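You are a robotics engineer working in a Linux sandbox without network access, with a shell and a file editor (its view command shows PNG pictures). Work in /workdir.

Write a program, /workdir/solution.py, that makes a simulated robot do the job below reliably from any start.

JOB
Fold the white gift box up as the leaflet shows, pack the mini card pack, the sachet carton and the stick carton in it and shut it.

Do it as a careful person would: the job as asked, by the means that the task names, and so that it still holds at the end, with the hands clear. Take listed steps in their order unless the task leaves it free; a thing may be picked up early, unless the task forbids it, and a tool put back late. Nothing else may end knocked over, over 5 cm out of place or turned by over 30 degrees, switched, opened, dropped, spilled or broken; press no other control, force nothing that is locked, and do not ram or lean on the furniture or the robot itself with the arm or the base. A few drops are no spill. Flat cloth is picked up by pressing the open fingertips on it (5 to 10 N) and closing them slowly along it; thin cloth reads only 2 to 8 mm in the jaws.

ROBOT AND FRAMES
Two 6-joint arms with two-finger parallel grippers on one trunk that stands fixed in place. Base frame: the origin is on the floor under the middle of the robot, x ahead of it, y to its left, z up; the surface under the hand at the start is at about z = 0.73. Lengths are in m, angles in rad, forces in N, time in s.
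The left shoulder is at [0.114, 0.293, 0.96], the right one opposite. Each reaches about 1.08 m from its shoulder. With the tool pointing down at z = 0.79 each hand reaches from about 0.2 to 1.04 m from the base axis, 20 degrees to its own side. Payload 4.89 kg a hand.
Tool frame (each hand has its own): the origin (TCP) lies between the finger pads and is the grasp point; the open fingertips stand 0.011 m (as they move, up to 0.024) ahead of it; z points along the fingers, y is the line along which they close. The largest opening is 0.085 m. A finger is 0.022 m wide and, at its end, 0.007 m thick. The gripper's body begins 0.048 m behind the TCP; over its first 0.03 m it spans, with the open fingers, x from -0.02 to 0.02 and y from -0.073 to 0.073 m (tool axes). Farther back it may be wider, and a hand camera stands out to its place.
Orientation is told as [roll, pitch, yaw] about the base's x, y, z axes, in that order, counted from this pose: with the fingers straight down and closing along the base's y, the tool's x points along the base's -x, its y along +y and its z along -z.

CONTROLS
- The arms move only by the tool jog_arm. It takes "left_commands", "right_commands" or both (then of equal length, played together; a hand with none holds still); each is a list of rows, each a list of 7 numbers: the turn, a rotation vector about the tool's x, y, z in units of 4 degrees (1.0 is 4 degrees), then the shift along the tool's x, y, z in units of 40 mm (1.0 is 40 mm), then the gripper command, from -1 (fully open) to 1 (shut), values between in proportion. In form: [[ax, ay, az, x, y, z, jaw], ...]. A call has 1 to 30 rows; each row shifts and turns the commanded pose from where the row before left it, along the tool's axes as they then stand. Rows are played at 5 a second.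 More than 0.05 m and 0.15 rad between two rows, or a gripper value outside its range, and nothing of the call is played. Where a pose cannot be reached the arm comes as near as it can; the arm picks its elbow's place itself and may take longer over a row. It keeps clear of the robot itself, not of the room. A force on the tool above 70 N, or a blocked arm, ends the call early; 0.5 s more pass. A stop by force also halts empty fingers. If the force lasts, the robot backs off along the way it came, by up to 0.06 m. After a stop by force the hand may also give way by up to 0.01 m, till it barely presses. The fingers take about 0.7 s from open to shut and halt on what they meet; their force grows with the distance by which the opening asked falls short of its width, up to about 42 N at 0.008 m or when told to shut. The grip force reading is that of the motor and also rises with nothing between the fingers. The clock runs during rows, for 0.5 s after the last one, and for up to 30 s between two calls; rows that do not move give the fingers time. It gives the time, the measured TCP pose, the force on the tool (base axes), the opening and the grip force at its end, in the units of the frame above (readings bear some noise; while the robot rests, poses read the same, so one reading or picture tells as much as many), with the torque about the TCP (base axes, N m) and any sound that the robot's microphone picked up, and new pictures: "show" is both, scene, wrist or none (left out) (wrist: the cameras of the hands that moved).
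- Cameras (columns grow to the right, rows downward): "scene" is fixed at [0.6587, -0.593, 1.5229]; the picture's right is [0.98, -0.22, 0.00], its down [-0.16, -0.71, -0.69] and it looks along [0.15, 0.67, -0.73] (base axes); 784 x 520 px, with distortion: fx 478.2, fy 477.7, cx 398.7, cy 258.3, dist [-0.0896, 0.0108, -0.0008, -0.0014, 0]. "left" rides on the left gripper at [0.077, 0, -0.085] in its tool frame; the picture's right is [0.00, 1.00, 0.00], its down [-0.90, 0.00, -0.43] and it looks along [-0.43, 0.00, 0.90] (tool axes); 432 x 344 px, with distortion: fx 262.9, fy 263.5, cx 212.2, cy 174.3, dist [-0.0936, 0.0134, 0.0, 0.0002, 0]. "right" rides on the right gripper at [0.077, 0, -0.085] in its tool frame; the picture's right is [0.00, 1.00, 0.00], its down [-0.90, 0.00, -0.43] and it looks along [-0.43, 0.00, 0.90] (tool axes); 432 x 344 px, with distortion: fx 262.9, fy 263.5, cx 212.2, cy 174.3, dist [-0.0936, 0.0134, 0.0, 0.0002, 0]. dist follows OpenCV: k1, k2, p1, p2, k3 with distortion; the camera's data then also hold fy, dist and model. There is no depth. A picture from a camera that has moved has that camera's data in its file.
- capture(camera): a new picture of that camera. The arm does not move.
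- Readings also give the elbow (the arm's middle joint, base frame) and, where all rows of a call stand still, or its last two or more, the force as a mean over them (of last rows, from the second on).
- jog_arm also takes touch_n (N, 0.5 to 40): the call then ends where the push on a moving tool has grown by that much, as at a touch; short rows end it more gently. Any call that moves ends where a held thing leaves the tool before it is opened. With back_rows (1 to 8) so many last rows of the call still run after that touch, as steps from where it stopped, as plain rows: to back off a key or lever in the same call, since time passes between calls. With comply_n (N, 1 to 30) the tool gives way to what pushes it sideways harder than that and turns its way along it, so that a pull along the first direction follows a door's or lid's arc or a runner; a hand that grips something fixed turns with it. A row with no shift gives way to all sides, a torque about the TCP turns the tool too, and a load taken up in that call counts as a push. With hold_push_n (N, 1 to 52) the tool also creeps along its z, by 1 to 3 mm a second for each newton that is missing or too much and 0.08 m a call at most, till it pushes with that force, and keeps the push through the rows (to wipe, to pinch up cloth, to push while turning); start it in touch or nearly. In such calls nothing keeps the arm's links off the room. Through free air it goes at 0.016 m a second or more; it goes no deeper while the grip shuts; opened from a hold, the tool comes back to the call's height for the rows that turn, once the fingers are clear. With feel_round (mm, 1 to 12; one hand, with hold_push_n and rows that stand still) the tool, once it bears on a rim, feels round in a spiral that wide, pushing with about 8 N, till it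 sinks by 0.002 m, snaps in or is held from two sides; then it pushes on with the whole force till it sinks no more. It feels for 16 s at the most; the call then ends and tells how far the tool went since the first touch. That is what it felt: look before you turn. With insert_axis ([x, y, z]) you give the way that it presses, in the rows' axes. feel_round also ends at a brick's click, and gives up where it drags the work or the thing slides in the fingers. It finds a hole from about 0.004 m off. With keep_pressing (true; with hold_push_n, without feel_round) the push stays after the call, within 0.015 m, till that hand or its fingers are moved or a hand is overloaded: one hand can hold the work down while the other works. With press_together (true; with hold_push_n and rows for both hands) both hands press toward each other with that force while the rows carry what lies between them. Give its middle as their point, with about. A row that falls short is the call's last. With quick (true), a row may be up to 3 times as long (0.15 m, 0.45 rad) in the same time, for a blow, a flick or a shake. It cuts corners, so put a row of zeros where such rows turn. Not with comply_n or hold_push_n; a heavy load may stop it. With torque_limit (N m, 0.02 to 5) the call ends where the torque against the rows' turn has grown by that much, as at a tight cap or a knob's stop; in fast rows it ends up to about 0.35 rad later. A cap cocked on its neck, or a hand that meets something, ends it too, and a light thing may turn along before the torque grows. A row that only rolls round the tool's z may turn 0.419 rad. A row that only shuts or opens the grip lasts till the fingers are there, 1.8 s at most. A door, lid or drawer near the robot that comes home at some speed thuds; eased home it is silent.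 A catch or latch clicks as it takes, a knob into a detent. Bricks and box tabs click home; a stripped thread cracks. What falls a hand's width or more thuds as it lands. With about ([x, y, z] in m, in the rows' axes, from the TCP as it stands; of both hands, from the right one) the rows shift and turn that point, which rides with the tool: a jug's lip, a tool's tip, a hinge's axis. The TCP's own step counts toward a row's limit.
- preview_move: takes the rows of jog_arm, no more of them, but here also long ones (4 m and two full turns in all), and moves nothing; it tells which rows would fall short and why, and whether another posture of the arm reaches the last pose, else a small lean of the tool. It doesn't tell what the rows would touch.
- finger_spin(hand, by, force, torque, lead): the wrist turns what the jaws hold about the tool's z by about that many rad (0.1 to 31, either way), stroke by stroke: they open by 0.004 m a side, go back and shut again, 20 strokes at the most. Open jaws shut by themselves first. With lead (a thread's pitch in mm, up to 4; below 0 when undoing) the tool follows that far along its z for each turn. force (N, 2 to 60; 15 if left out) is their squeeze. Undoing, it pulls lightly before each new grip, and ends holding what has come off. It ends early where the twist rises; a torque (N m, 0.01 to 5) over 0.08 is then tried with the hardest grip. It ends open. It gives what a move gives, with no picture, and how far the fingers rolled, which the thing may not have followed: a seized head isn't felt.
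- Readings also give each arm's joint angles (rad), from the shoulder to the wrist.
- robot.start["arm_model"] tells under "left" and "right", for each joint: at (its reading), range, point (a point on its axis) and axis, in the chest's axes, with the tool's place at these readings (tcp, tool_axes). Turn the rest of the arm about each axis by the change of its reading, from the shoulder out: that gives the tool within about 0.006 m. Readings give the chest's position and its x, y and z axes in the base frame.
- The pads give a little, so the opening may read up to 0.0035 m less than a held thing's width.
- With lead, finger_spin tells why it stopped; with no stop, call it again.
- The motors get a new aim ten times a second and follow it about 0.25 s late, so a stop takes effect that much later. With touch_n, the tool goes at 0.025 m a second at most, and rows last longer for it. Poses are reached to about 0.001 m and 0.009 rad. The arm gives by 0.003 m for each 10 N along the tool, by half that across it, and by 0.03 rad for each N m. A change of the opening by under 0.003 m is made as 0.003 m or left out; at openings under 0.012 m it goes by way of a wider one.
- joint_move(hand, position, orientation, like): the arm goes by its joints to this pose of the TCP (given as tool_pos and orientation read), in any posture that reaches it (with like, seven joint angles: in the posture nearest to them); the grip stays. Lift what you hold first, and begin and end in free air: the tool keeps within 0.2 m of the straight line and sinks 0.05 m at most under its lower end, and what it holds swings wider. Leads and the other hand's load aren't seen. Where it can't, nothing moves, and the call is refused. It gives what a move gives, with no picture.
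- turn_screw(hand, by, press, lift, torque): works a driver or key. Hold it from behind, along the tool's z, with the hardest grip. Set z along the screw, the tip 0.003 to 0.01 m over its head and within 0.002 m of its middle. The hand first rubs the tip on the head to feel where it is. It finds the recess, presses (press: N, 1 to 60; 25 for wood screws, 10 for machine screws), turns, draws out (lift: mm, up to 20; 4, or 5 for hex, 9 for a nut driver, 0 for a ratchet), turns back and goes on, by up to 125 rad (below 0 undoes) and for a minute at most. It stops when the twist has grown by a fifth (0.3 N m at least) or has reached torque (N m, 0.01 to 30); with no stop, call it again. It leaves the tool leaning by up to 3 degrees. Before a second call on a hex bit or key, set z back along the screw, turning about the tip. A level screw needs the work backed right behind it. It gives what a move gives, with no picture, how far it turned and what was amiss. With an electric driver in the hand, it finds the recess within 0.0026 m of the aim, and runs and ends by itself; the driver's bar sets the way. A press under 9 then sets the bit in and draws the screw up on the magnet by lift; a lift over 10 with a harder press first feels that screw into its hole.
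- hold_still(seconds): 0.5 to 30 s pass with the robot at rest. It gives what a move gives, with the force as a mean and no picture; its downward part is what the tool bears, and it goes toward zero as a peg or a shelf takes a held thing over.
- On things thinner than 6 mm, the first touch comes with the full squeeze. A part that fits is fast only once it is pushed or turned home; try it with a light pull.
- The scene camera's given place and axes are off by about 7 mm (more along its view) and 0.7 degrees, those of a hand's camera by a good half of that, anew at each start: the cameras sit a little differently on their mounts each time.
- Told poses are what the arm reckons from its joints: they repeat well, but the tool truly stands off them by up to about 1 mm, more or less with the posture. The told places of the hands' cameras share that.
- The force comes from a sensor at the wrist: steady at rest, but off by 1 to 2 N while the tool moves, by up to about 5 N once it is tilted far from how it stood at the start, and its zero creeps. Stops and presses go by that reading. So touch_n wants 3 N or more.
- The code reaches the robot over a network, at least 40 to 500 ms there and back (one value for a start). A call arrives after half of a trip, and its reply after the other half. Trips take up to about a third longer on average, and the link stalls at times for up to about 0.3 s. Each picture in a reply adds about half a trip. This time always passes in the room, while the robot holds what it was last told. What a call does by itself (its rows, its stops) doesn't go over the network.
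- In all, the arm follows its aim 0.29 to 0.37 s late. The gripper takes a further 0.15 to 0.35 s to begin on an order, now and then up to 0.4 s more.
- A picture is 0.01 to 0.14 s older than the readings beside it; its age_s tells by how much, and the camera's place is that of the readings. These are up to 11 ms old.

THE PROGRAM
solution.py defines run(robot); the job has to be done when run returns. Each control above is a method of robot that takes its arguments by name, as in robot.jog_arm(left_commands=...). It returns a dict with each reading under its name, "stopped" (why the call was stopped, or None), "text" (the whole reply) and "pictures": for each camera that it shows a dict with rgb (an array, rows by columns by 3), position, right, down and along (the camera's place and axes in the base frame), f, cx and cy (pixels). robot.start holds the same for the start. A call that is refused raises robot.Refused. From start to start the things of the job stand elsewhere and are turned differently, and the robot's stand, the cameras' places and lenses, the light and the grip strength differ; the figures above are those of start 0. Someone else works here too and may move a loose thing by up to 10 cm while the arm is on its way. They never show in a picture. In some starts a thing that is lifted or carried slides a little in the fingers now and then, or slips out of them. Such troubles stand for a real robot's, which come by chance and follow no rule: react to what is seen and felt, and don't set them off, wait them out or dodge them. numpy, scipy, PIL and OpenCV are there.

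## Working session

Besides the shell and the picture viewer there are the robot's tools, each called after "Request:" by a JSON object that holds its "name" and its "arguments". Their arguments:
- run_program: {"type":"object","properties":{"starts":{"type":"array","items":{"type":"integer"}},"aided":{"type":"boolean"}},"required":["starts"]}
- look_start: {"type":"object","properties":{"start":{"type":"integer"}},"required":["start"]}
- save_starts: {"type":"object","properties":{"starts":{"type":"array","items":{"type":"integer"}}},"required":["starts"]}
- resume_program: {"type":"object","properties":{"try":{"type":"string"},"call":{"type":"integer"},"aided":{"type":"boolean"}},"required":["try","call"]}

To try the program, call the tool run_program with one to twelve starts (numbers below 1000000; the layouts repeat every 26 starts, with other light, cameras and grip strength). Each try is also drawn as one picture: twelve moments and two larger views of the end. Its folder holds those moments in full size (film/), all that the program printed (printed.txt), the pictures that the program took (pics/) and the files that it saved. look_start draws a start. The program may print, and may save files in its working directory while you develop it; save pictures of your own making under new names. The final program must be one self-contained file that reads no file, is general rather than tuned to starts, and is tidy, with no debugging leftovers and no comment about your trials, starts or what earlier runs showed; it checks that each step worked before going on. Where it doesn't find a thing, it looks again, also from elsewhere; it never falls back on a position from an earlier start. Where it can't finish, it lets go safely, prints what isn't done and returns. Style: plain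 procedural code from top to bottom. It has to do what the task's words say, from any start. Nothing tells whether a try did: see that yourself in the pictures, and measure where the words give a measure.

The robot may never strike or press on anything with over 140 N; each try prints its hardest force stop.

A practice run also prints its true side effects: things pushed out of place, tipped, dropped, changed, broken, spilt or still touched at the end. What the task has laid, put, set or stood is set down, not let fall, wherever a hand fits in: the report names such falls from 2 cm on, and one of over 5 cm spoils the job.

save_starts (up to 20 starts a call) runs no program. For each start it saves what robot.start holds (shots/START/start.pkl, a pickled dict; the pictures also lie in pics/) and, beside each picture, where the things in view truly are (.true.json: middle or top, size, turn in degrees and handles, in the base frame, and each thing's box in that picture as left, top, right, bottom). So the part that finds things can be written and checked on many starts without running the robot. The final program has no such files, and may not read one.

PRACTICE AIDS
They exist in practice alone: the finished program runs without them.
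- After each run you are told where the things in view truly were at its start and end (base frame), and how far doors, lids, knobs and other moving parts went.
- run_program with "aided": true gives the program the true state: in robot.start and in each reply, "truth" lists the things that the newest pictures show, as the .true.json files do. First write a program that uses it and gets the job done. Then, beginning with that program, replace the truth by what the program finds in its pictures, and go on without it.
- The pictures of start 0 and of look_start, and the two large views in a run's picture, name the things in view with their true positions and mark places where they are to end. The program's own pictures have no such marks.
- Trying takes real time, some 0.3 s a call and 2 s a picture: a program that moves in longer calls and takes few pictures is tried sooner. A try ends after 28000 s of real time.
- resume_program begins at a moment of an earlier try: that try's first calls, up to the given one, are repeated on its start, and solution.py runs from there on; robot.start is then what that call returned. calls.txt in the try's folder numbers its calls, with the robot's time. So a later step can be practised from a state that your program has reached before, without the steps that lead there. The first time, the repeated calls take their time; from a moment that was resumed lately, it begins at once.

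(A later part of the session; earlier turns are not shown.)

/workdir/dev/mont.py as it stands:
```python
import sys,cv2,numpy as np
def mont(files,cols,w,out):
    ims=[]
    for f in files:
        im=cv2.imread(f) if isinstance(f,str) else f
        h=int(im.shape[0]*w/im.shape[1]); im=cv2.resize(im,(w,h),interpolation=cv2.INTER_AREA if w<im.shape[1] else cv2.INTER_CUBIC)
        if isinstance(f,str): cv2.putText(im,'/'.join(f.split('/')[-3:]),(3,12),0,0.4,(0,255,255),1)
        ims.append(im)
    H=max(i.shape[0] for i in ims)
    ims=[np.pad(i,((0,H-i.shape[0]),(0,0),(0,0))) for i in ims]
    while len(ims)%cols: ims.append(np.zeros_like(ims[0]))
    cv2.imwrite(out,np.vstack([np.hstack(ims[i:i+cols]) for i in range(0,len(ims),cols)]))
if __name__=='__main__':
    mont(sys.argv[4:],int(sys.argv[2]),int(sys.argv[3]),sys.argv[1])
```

```bash
cd /workdir; cat > dev/util.py <<'E'
import json,pickle,cv2,numpy as np
np.set_printoptions(precision=4,suppress=True,linewidth=200)
def loadpic(base):
    base=base.replace('.png','')
    c=json.load(open(base+'.json'))
    c={k:(np.array(v) if isinstance(v,list) else v) for k,v in c.items()}
    c['rgb']=cv2.imread(base+'.png')[:,:,::-1].copy()
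    return c
def K(c): return np.array([[c['f'],0,c['cx']],[0,c['fy'],c['cy']],[0,0,1.]])
def rays(c,px):
    u=cv2.undistortPointsIter(np.array(px,float).reshape(-1,1,2),K(c),np.array(c['dist'],float),None,None,(3,30,1e-9)).reshape(-1,2)
    return u[:,:1]*c['right']+u[:,1:]*c['down']+c['along']
def onplane(c,px,z):
    d=rays(c,px); t=(z-c['position'][2])/d[:,2]
    return c['position']+d*t[:,None]
def project(c,P):
    P=np.asarray(P,float)-c['position']
    z=P@c['along']; x=P@c['right']/z; y=P@c['down']/z
    k1,k2,p1,p2,k3=c['dist']; r=x*x+y*y; s=1+r*(k1+r*(k2+r*k3))
    return np.stack([c['f']*(x*s+2*p1*x*y+p2*(r+2*x*x))+c['cx'],c['fy']*(y*s+p1*(r+2*y*y)+2*p2*x*y)+c['cy']],-1)
def ortho(c,o,ex,ey,w,h,res):
    u,v=np.meshgrid(np.arange(w)*res,np.arange(h)*res)
    P=np.array(o)+u[...,None]*np.array(ex)+v[...,None]*np.array(ey)
    m=project(c,P).astype(np.float32)
    return cv2.remap(c['rgb'],m[...,0],m[...,1],cv2.INTER_CUBIC)
E
cd dev; python3 - <<'E'
from util import *
c=loadpic('../shots/0/pics/000_scene')
print(onplane(c,[(463,236),(561,378),(641,345),(283,155),(316,519),(560,122)],0.73))
import collections
acc=collections.defaultdict(list)
for i in range(26):
    T={}
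    for cam in('scene','left','right'):
        for x in json.load(open(f'../shots/{i}/pics/000_{cam}.true.json'))['things']: T[x['name']]=x
    b=T['white gift box']; a=np.radians(b['yaw']); R=np.array([[np.cos(a),-np.sin(a),0],[np.sin(a),np.cos(a),0],[0,0,1]])
    for n,x in T.items():
        if 'pivot' in x:
            acc[n].append(np.r_[(np.array(x['pivot'])-b['centre'])@R*1000,(np.array(x['centre'])-b['centre'])@R*1000,np.array(x['axis'])@R,(np.array(x.get('handles',[b['centre']])[0])-b['centre'])@R*1000,x['now'],x['shut_open']])
        elif 'top' in x: acc[n].append((np.array(x['top'])-b['centre'])@R*1000)
        elif n=='box leaflet': print(i,x,b)
np.set_printoptions(precision=1)
for n,v in acc.items(): print(n,len(v),np.mean(v,0))
E
```

```text
[[ 0.9858  0.1751  0.73  ]
 [ 1.05   -0.2296  0.73  ]
 [ 1.2406 -0.2001  0.73  ]
 [ 0.5821  0.61    0.73  ]
 [ 0.5775 -0.3738  0.73  ]
 [ 1.4529  0.6101  0.73  ]]
3 {'name': 'box leaflet', 'centre': [0.912, -0.635, 0.863], 'size': [0.42, 0.193, 0.265], 'yaw': -143.0, 'tilt': 0, 'foot_top_z': [0.73, 0.995], 'box': [-18, 156, 251, 362]} {'name': 'white gift box', 'centre': [0.695, -0.421, 0.731], 'size': [0.203, 0.163, 0.003], 'yaw': 134.0, 'tilt': 0, 'foot_top_z': [0.73, 0.733], 'box': [189, 74, 348, 225]}
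white gift box inside 26 [-0.   1.7  2. ]
white gift box right side 26 [101.6  -0.    0.  130.6   0.    0.   -0.   -1.    0.    0.    0.    0.    0.   90.    0. ]
white gift box right back ear 26 [131.3  78.2   0.  130.5 107.5   0.    1.   -0.    0.  126.2 130.1   0.    0.   90.    0. ]
white gift box right front ear 25 [ 131.2  -78.1    0.   130.4 -107.7    0.    -1.     0.     0.   126.2 -130.2    0.     0.    90.     0. ]
white gift box right lid wing 25 [ 97.1 216.4   0.  119.6 219.7   0.   -0.   -1.    0.  139.  233.8   0.    0.   90.    0. ]
white gift box back wall 26 [  0.1  81.7   0.    0.1 110.9   0.    1.   -0.    0.    0.    0.    0.    0.   90.    0. ]
white gift box front wall 21 [  -0.3  -81.5    0.    -0.3 -110.7    0.    -1.     0.     0.     0.     0.     0.     0.    90.     0. ]
white gift box wall top 14 [  -0.2 -139.5    0.    -0.1 -143.3    0.    -1.     0.     0.     0.     0.     0.     0.    90.     0. ]
white gift box inner wall 15 [  -0.1 -146.4    0.    -0.2 -174.9    0.    -1.     0.     0.    -0.2 -195.5    0.     0.    90.     0. ]
white gift box lid 26 [  0.  139.7   0.    0.1 216.4   0.    1.   -0.    0.    0.    0.    0.    0.   90.    0. ]
white gift box left back ear 14 [-131.3   78.4    0.  -130.4  107.7    0.     1.     0.     0.  -119.2  130.1    0.     0.    90.     0. ]
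white gift box left side 11 [-101.4   -0.     0.  -130.8    0.     0.    -0.     1.     0.     0.     0.     0.     0.    90.     0. ]
white gift box left lid wing 15 [ -97.   216.4    0.  -119.4  219.6    0.     0.     1.     0.  -139.   233.9    0.     0.    90.     0. ]
white gift box lid flap 20 [  0.2 292.6   0.    0.2 317.3   0.    1.   -0.    0.    0.2 334.7   0.    0.   90.    0. ]
white gift box left front ear 1 [-132.2  -77.5    0.  -130.7 -107.     0.    -1.     0.     0.  -120.2 -129.7    0.     0.    90.     0. ]
```

```bash
cd /workdir; cat > dev/lib0.py <<'E'
import numpy as np, time
from scipy.spatial.transform import Rotation as Rot
np.set_printoptions(precision=4,suppress=True,linewidth=200)
R0=np.diag([-1.,1.,-1.])
S={}
def pose(r,h):
    return np.array(r[h+'_tool_pos']), Rot.from_euler('xyz',r[h+'_orientation']).as_matrix()@R0
def init(robot):
    S['robot']=robot; S['r']=robot.start
    for h in('left','right'): S[h]=pose(robot.start,h); S[h+'j']=-1.
def rows_to(p0,Ra,p1,Rb,jaw,n=None,step=0.04,ang=0.13):
    rv=Rot.from_matrix(Ra.T@Rb).as_rotvec()
    if n is None: n=max(1,int(np.ceil(max(np.linalg.norm(p1-p0)/step,np.linalg.norm(rv)/ang))))
    rows=[]
    for i in range(n):
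        R=Ra@Rot.from_rotvec(rv*i/n).as_matrix()
        rows.append([*(rv/n/np.radians(4)),*(R.T@(p1-p0)/n/0.04),jaw])
    return [[float(x) for x in r] for r in rows]
def go(h,p,R,jaw=None,show=None,step=0.04,**kw):
    if jaw is not None: S[h+'j']=jaw
    p0,Ra=pose(S['r'],h)
    rows=rows_to(p0,Ra,np.array(p,float),R,S[h+'j'],step=step)
    for i in range(0,len(rows),30):
        k=dict(kw)
        if show and i+30>=len(rows): k['show']=show
        r=S['robot'].jog_arm(**{h+'_commands':rows[i:i+30]},**k); S['r']=r
        if r['stopped']: break
    q,Rq=pose(r,h)
    print(h,'t',r['time'],'at',q,'err',(q-p)*1000,'ang',np.degrees(Rot.from_matrix(Rq@R.T).as_rotvec()),'F',r[h+'_force'],r['stopped'])
    return r
CAMP=np.array([0.077,0,-0.085]); CAMR=np.array([[0,1,0],[-0.9031,0,-0.4295],[-0.4295,0,0.9031]]).T
def lookpose(eye,target,down):
    a=np.array(target,float)-eye; a/=np.linalg.norm(a)
    d=np.array(down,float)-a*(a@down); d/=np.linalg.norm(d)
    C=np.stack([np.cross(d,a),d,a],1)
    R=Rot.from_matrix(C@CAMR.T).as_matrix()
    return np.array(eye)-R@CAMP,R
E
cat dev/lib0.py > solution.py; cat >> solution.py <<'E'
def run(robot):
    init(robot)
    A=np.array([0.9858,0.1751,0.73]);B=np.array([1.05,-0.2296,0.73])
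    ex=(B-A)/np.linalg.norm(B-A); back=np.cross([0,0,1],ex)
    up=back*0.58+np.array([0,0,0.81]); n=np.cross(ex,up)
    print(ex,back,up,n)
    ctr=(A+B)/2+up*0.16
    p,R=lookpose(ctr+n*0.36,ctr,-up*-1)
    r=go('right',p,R,show='both'); print(r['text'])
    for u,v in [(-0.15,0.07),(-0.05,0.07),(0.05,0.07),(0.15,0.07),(0.05,-0.01),(-0.05,-0.01),(-0.15,-0.01)]:
        t=ctr+ex*u+up*v
        p,R=lookpose(t+n*0.16,t,up)
        r=go('right',p,R,show='wrist')
    for t in [(0.70,0.2),(0.77,0.04),(0.83,-0.16)]:
        t=np.array([*t,0.73])
        p,R=lookpose(t+[-0.03,0,0.25],t,[1,0,0])
        r=go('right',p,R,show='wrist')
    t=np.array([0.78,0.,0.73])
    p,R=lookpose(t+[-0.05,0,0.45],t,[1,0,0])
    r=go('right',p,R,show='both')
E
```

```text
(no output)
```

Request:
{"name": "run_program", "arguments": {"starts": [0], "aided": true}}

```text
start 0: the program ran to its end; ended at 18 s after 12 calls; force stops 0; side effects: none; picture: runs/003_start0/film.png
truly, at the start (base frame, m): white gift box middle [0.771, 0.045, 0.731], turned -163.0 degrees; mini card pack middle [0.84, 0.388, 0.742], turned -49.0 degrees; white gift box inside top [0.771, 0.043, 0.733], turned -163.0 degrees; sachet carton middle [0.9, 0.441, 0.742], turned -50.0 degrees; stick carton middle [0.79, 0.344, 0.742], turned -48.0 degrees; white gift box right side middle [0.646, 0.007, 0.731], turned to 0.0 degrees (shut 90.0, open 0.0); white gift box right back ear middle [0.677, -0.096, 0.731], turned to 0.0 degrees (shut 90.0, open 0.0); white gift box right front ear middle [0.615, 0.11, 0.731], turned to -0.0 degrees (shut 90.0, open 0.0); white gift box right lid wing middle [0.719, -0.2, 0.731], turned to 0.0 degrees (shut 90.0, open 0.0); white gift box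 back wall middle [0.803, -0.062, 0.731], turned to -0.0 degrees (shut 90.0, open 0.0); white gift box front wall middle [0.739, 0.151, 0.731], turned to -0.0 degrees (shut 90.0, open 0.0); white gift box wall top middle [0.73, 0.182, 0.731], turned to -0.0 degrees (shut 90.0, open 0.0); white gift box inner wall middle [0.72, 0.212, 0.731], turned to -0.0 degrees (shut 90.0, open 0.0); white gift box lid middle [0.833, -0.163, 0.731], turned to 0.0 degrees (shut 90.0, open 0.0)
truly, at the end (base frame, m): white gift box middle [0.771, 0.045, 0.731], turned -163.0 degrees; mini card pack middle [0.84, 0.388, 0.742], turned -49.0 degrees; white gift box inside top [0.771, 0.043, 0.733], turned -163.0 degrees; sachet carton middle [0.9, 0.441, 0.742], turned -50.0 degrees; stick carton middle [0.79, 0.344, 0.742], turned -48.0 degrees; white gift box lid middle [0.833, -0.163, 0.731], turned to 0.0 degrees (shut 90.0, open 0.0); white gift box back wall middle [0.803, -0.062, 0.731], turned to -0.0 degrees (shut 90.0, open 0.0); white gift box left lid wing middle [0.948, -0.132, 0.731], turned to 0.0 degrees (shut 90.0, open 0.0); white gift box right lid wing middle [0.719, -0.2, 0.731], turned to 0.0 degrees (shut 90.0, open 0.0); white gift box lid flap middle [0.862, -0.259, 0.731], turned to 0.0 degrees (shut 90.0, open 0.0); white gift box left back ear middle [0.927, -0.021, 0.731], turned to 0.0 degrees (shut 90.0, open 0.0); white gift box right back ear middle [0.677, -0.096, 0.731], turned to 0.0 degrees (shut 90.0, open 0.0); white gift box left side middle [0.896, 0.082, 0.731], turned to 0.0 degrees (shut 90.0, open 0.0); white gift box right side middle [0.646, 0.007, 0.731], turned to 0.0 degrees (shut 90.0, open 0.0); box leaflet middle [1.095, -0.017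, 0.863], turned -81.0 degrees; white gift box front wall middle [0.739, 0.151, 0.731], turned to -0.0 degrees (shut 90.0, open 0.0)
truly, parts that move: white gift box right side turns from 90 (shut) to 0 (open) degrees: 0 at the start, 0 to 0 on the way, 0 at the end; white gift box right back ear turns from 90 (shut) to 0 (open) degrees: 0 at the start, 0 to 0 on the way, 0 at the end; white gift box right front ear turns from 90 (shut) to 0 (open) degrees: -0 at the start, -0 to -0 on the way, -0 at the end; white gift box right lid wing turns from 90 (shut) to 0 (open) degrees: 0 at the start, 0 to 0 on the way, 0 at the end; white gift box back wall turns from 90 (shut) to 0 (open) degrees: -0 at the start, -0 to -0 on the way, -0 at the end; white gift box front wall turns from 90 (shut) to 0 (open) degrees: -0 at the start, -0 to -0 on the way, -0 at the end; white gift box wall top turns from 90 (shut) to 0 (open) degrees: -0 at the start, -0 to -0 on the way, -0 at the end; white gift box inner wall turns from 90 (shut) to 0 (open) degrees: -0 at the start, -0 to -0 on the way, -0 at the end
[ 0.1567 -0.9876  0.    ] [ 0.9876  0.1567 -0.    ] [0.5728 0.0909 0.81  ] [-0.8    -0.1269  0.58  ]
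right t 2.8 at [ 0.9279 -0.0406  1.0314] err [-0.8438  0.7934  0.0873] ang [-0.2699  0.0994 -0.0424] F [0.0, -1.3, -0.8] None
time: 2.8
left_tool_pos: [0.443, 0.4375, 1.0045]
left_orientation: [0.0, 0.0, 0.0]
left_force: [-0.1, 0.1, 0.1]
left_torque: [0.0, -0.01, 0.01]
left_grip_width: 0.0852
left_grip_force: 0.2
left_joint angles: [-0.403, -0.271, 0.0, 2.161, 1.89, 1.571, -0.403]
left_elbow: [-0.0411, 0.3691, 1.37]
right_tool_pos: [0.9279, -0.0406, 1.0314]
right_orientation: [-0.005, -0.503, 0.159]
right_force: [0.0, -1.3, -0.8]
right_torque: [0.17, -0.06, 0.09]
right_grip_width: 0.0852
right_grip_force: 0.1
right_joint angles: [0.288, 0.946, 0.0, 0.656, 2.101, 1.637, 0.113]
right_elbow: [0.3891, -0.3158, 1.2078]
right joints allow a turn about the tool's z of: [2.793, -3.142]
chest position: [-0.0, -0.0002, 0.9599]
chest axes: [[1.0, 0.0, 0.0], [0.0, 1.0, 0.0], [0.0, 0.0, 1.0]]
right t 4.3 at [ 0.9649 -0.003   1.0183] err [-140.4402 -141.4968   46.2873] ang [-0.1749 -0.1755 -0.0153] F [0.0, -0.6, -0.3] None
right t 5.6 at [ 0.9659 -0.003   1.0185] err [-155.1078  -42.7318   46.4873] ang [ 0.2876 -0.2186 -0.1085] F [-0.1, -0.5, -0.9] None
right t 6.7 at [ 0.9677 -0.004   1.0169] err [-168.9755   55.0331   44.8873] ang [ 0.3953 -0.2597 -0.0526] F [-0.2, -0.6, -1.2] None
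right t 7.8 at [ 0.9711 -0.0089  1.0147] err [-181.2432  148.8981   42.6873] ang [ 0.4128 -0.373  -0.0523] F [0.0, -0.6, -0.9] None
right t 9.0 at [ 0.9771 -0.0133  1.0081] err [-113.7486   53.003   100.8873] ang [ 0.2812 -0.7987  0.4668] F [0.1, -0.1, -0.6] None
right t 10.1 at [ 0.9781 -0.0124  1.0046] err [-97.0809 -44.862   97.3873] ang [ 0.2994 -0.9118  0.4669] F [-0.4, -0.3, -0.5] None
right t 11.2 at [ 0.9781 -0.0106  1.0025] err [ -81.4132 -141.827    95.2873] ang [ 0.3669 -1.0169  0.4953] F [-0.1, -0.7, -0.6] None
right t 12.8 at [0.9189 0.0352 0.9745] err [ 203.0191 -164.8      99.614 ] ang [  3.4895 -38.2967   6.8481] F [0.7, -1.0, -0.6] None
right t 14.1 at [0.8871 0.0361 0.9513] err [101.2191  -3.9     76.414 ] ang [  2.8654 -30.0718   5.3992] F [0.7, -0.2, -0.3] None
right t 16.2 at [ 0.8444 -0.1601  0.8753] err [-1.4809 -0.1     0.414 ] ang [ 0.1082 -0.2006 -0.3228] F [0.6, 1.0, -0.1] None
right t 17.5 at [ 0.8305 -0.1327  0.9104] err [  55.5429 -132.7    -164.0876] ang [-0.0025 -0.7029 -0.4011] F [0.7, 0.0, 0.4] None
```

```bash
cd /workdir; ls -R runs/003_start0 | head -60; cat runs/003_start0/calls.txt; python3 dev/mont.py dev/m1.png 2 900 runs/003_start0/pics/00{1,2,5,8}_right.png
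```

```text
runs/003_start0:
calls.txt
film
film.png
pics
printed.txt
solution.py

runs/003_start0/film:
00_0s.png
01_0s.png
02_3s.png
03_3s.png
04_8s.png
05_8s.png
06_14s.png
07_14s.png
08_18s.png
09_18s.png
10_18s.png
11_18s.png

runs/003_start0/pics:
000_left.json
000_left.png
000_right.json
000_right.png
000_scene.json
000_scene.png
001_right.json
001_right.png
001_scene.json
001_scene.png
002_right.json
002_right.png
003_right.json
003_right.png
004_right.json
004_right.png
005_right.json
005_right.png
007_right.json
007_right.png
008_right.json
008_right.png
009_right.json
009_right.png
010_right.json
010_right.png
011_right.json
011_right.png
013_right.json
013_right.png
014_right.json
014_right.png
014_scene.json
014_scene.png
1 2.8 s jog_arm
2 4.3 s jog_arm
3 5.6 s jog_arm
4 6.7 s jog_arm
5 7.8 s jog_arm
6 9.0 s jog_arm
7 10.1 s jog_arm
8 11.2 s jog_arm
9 12.8 s jog_arm
10 14.1 s jog_arm
11 16.2 s jog_arm
12 17.5 s jog_arm
```

View /workdir/dev/m1.png

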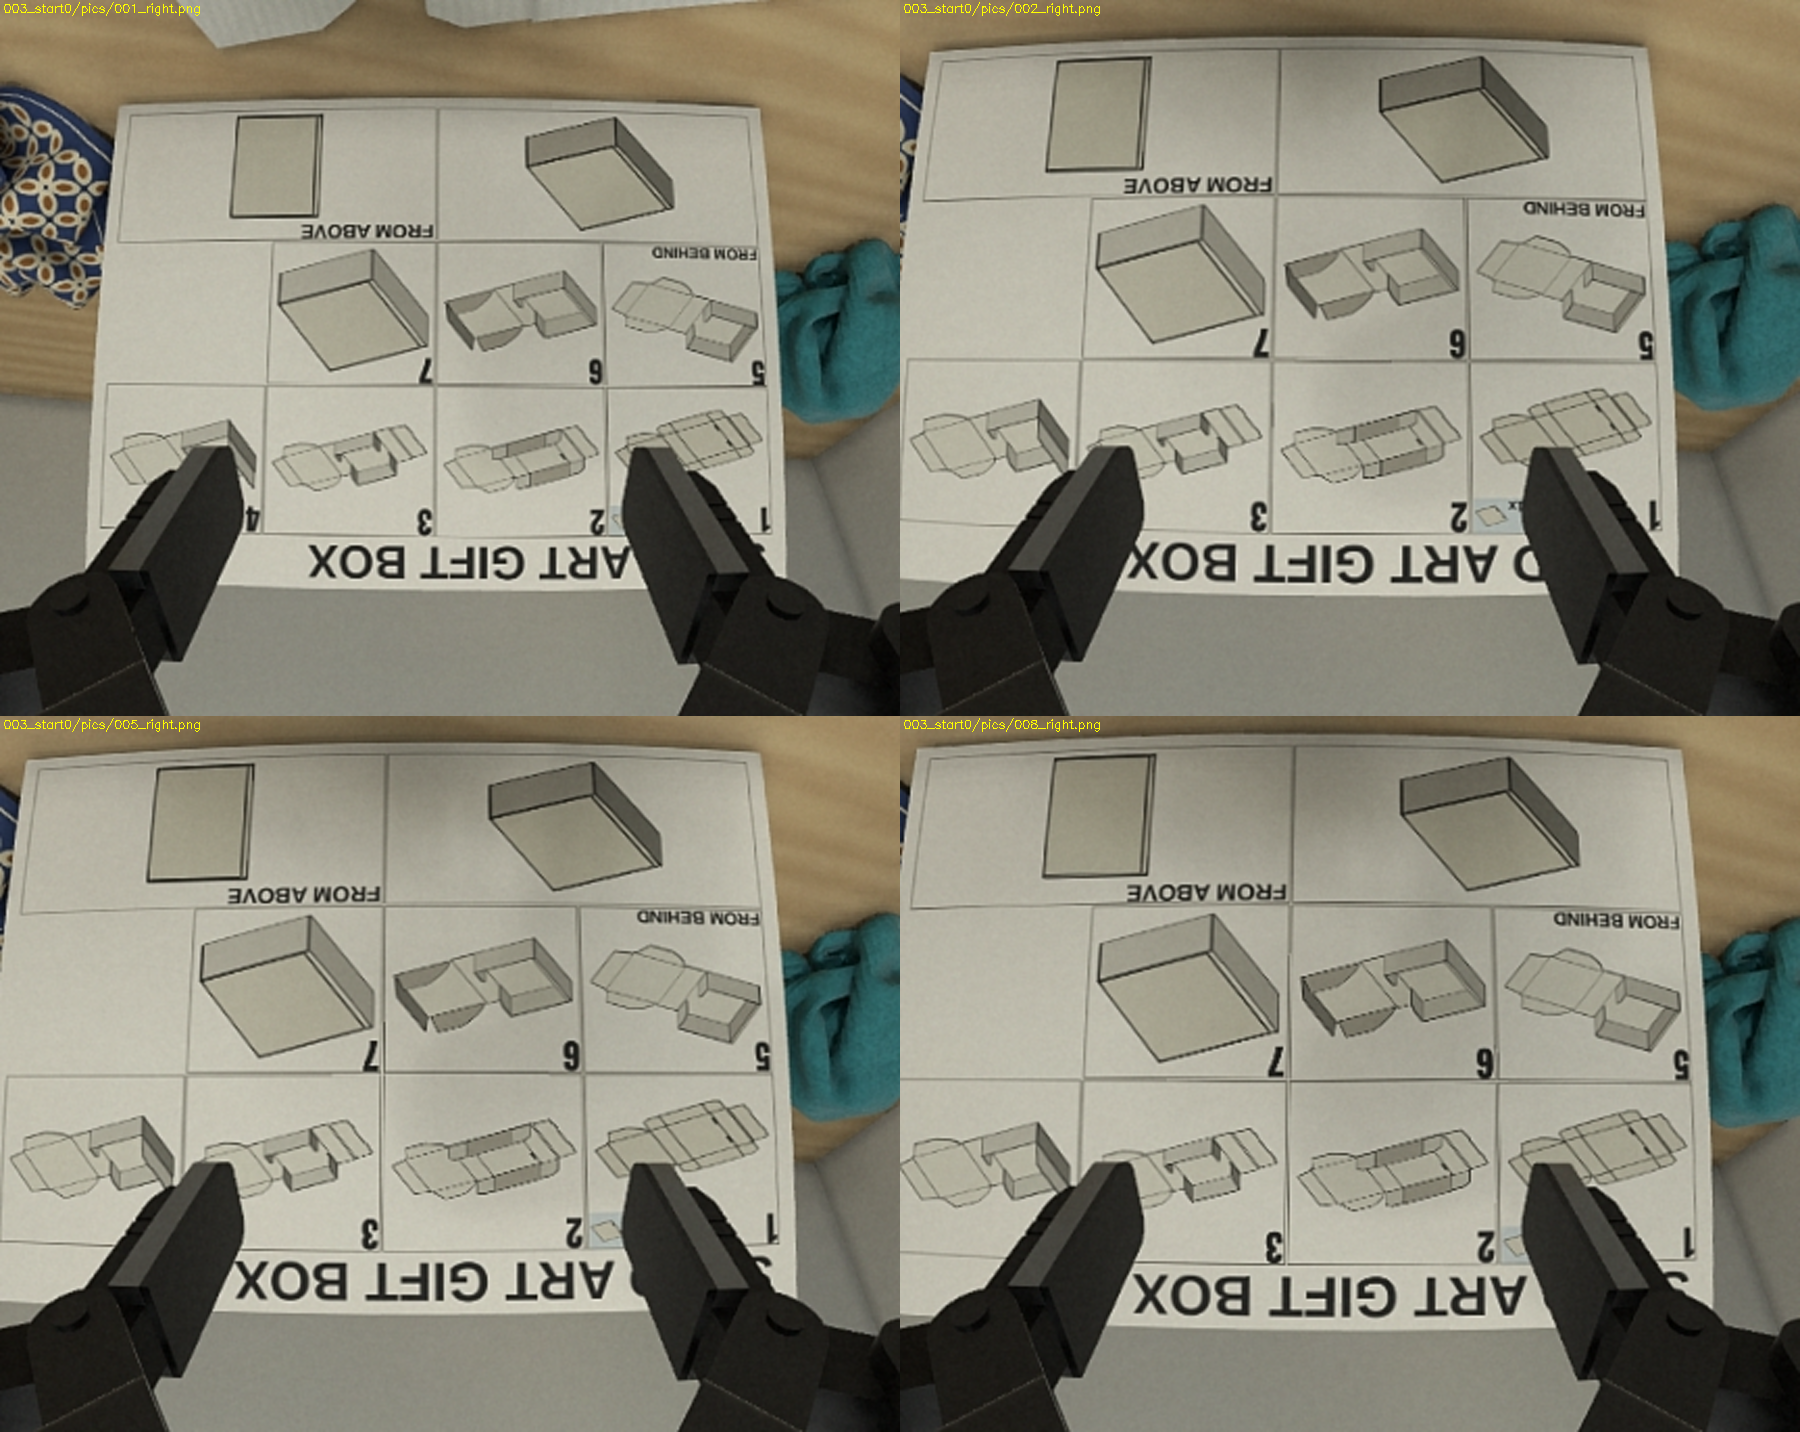

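```bash
cd /workdir/dev; python3 - <<'E'
from util import *
im=cv2.imread('../runs/003_start0/pics/005_right.png')[::-1,::-1]
cv2.imwrite('m1.png',cv2.resize(im[60:260,30:432],None,fx=4.5,fy=4.5,interpolation=cv2.INTER_LANCZOS4))
from mont import mont
mont([f'../runs/003_start0/pics/{i}.png' for i in('011_right','013_right','014_right','014_scene')],2,900,'m2.png')
E
```

```text
(no output)
```

View /workdir/dev/m1.png

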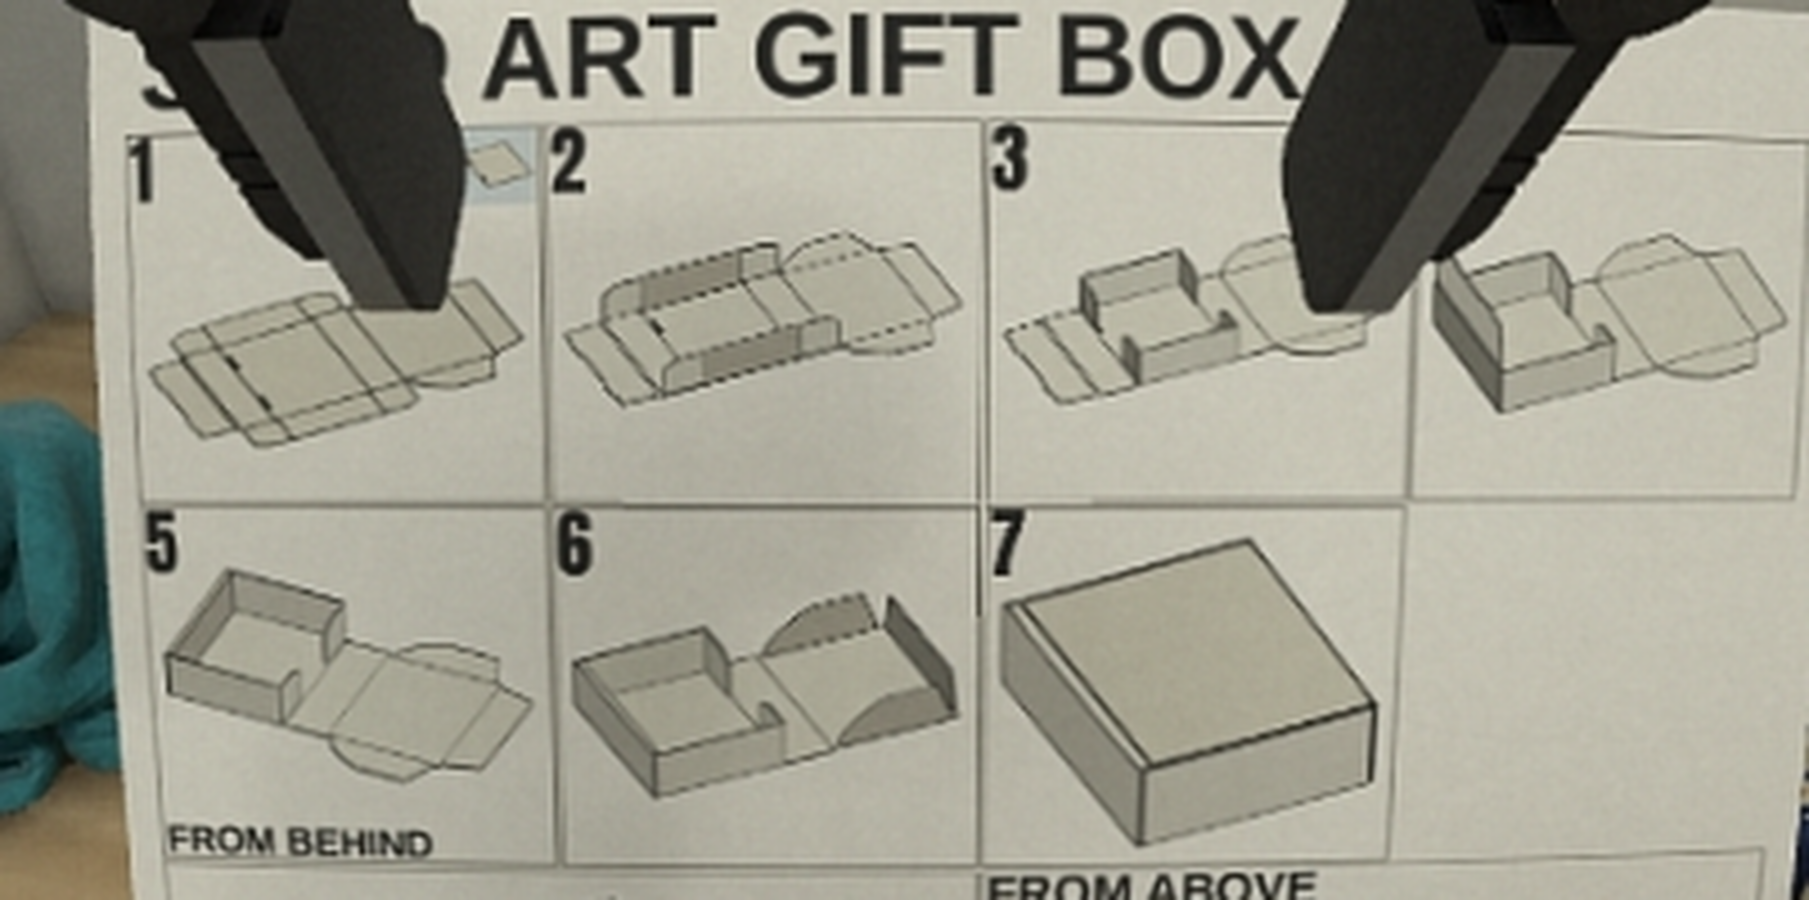

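View /workdir/dev/m2.png

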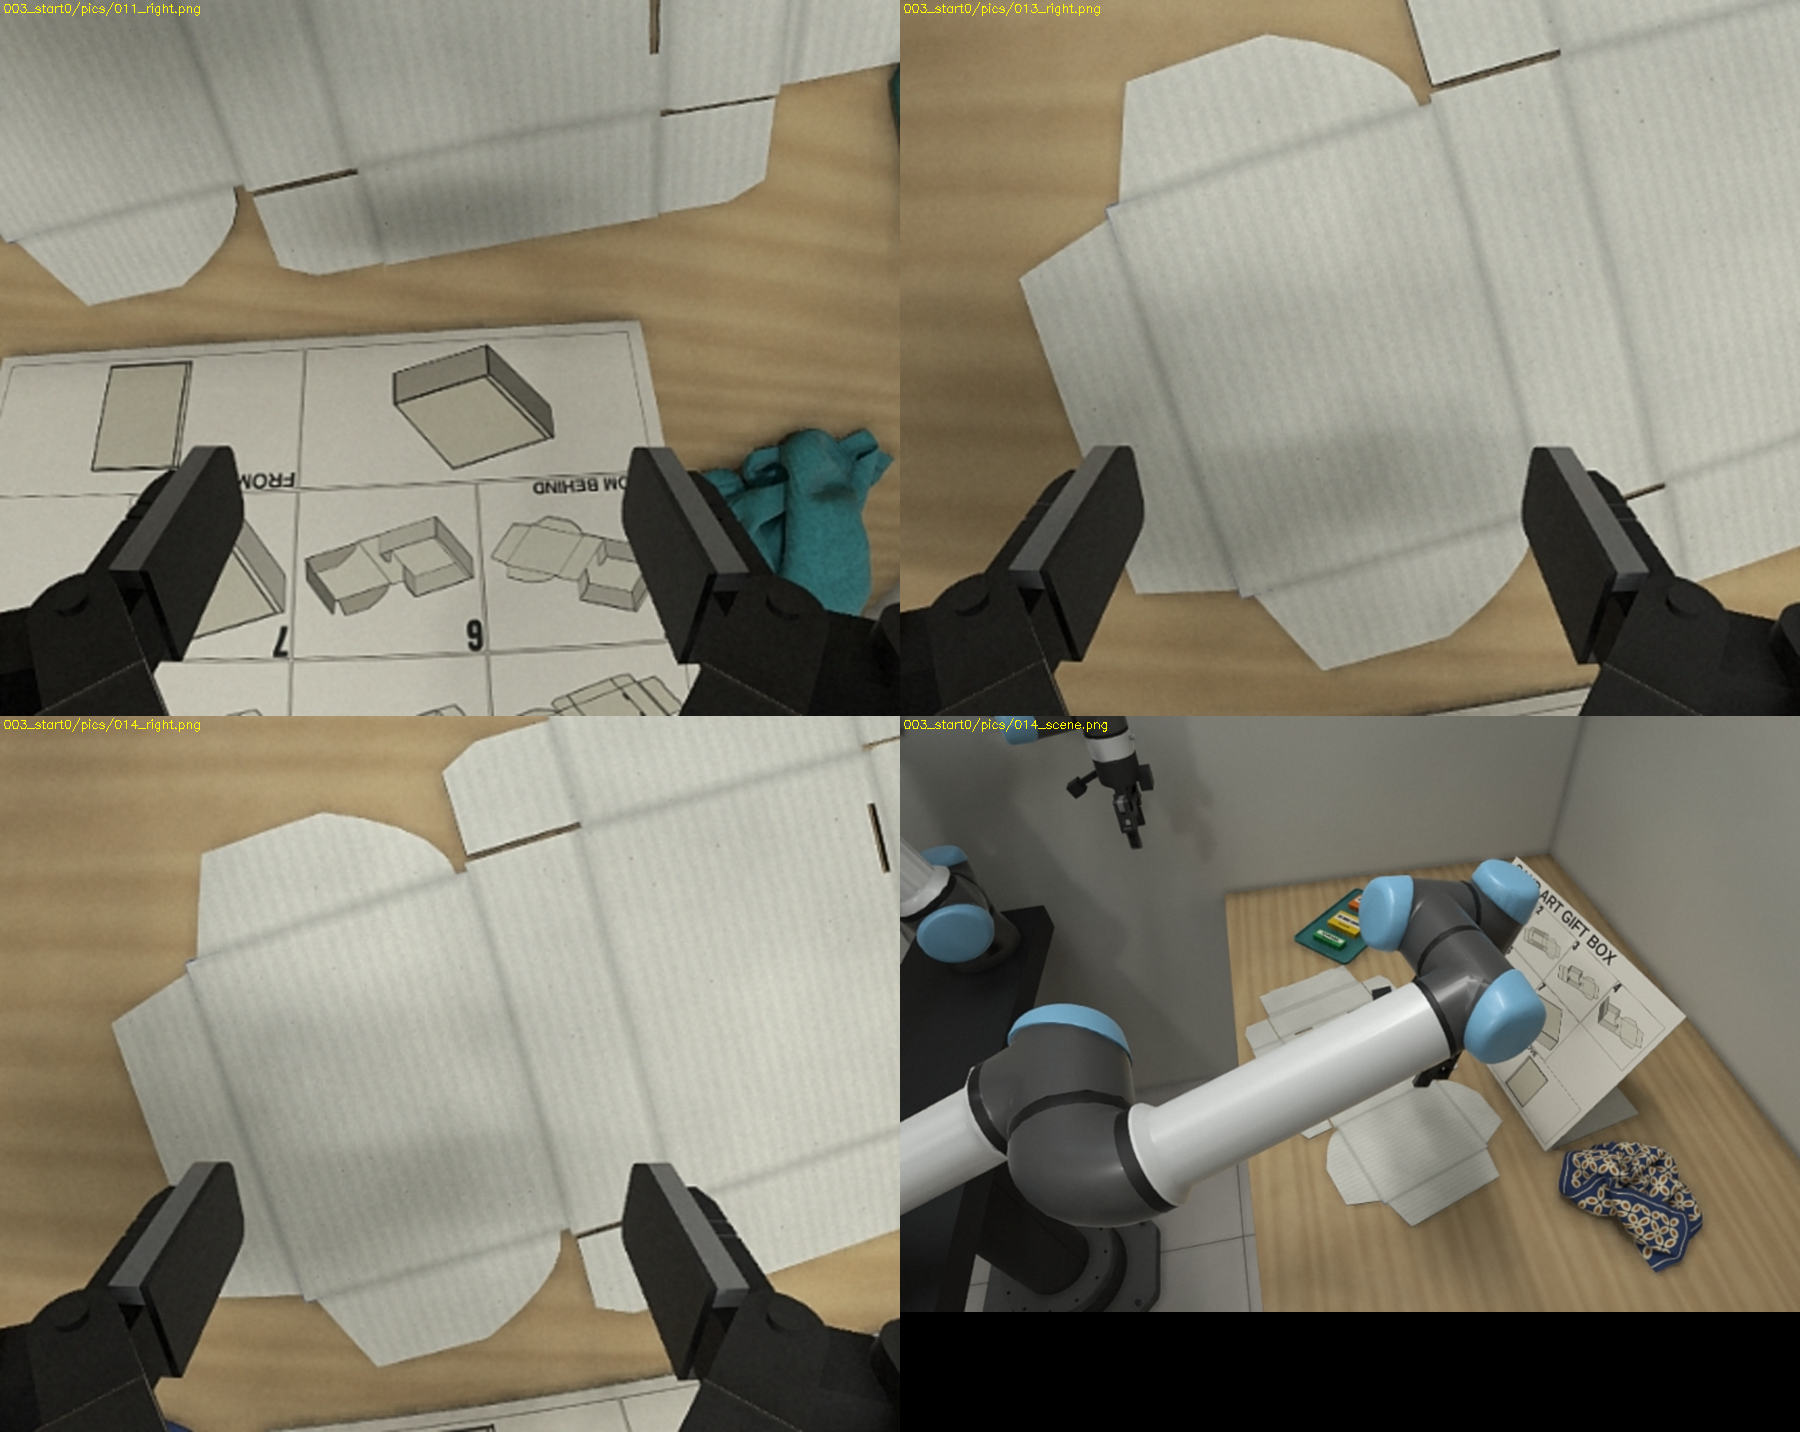

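```bash
cd /workdir/dev; python3 - <<'E'
from util import *
import glob
print([cv2.imread(f).shape for f in sorted(glob.glob('../runs/003_start0/film/*'))[:2]], cv2.imread('../runs/003_start0/film.png').shape)
ims=[]
for i,cam in [(5,'scene'),(24,'scene'),(14,'scene'),(17,'scene')]:
    c=loadpic(f'../shots/{i}/pics/000_{cam}')
    b=json.load(open(f'../shots/{i}/pics/000_scene.true.json'))['things'][0]
    a=np.radians(b['yaw']); ex=np.array([np.cos(a),np.sin(a),0]); ey=np.array([-np.sin(a),np.cos(a),0])
    o=np.array(b['centre'])+[0,0,0.0015]-0.18*ex-0.22*ey
    im=ortho(c,o,ey,ex,870,540,0.001/1.5)[:,:,::-1].copy()
    ims.append(im)
cv2.imwrite('m1.png',np.vstack([np.hstack(ims[:2]),np.hstack(ims[2:])]))
E
```

```text
[(400, 640, 3), (400, 640, 3)] (1000, 1280, 3)
```

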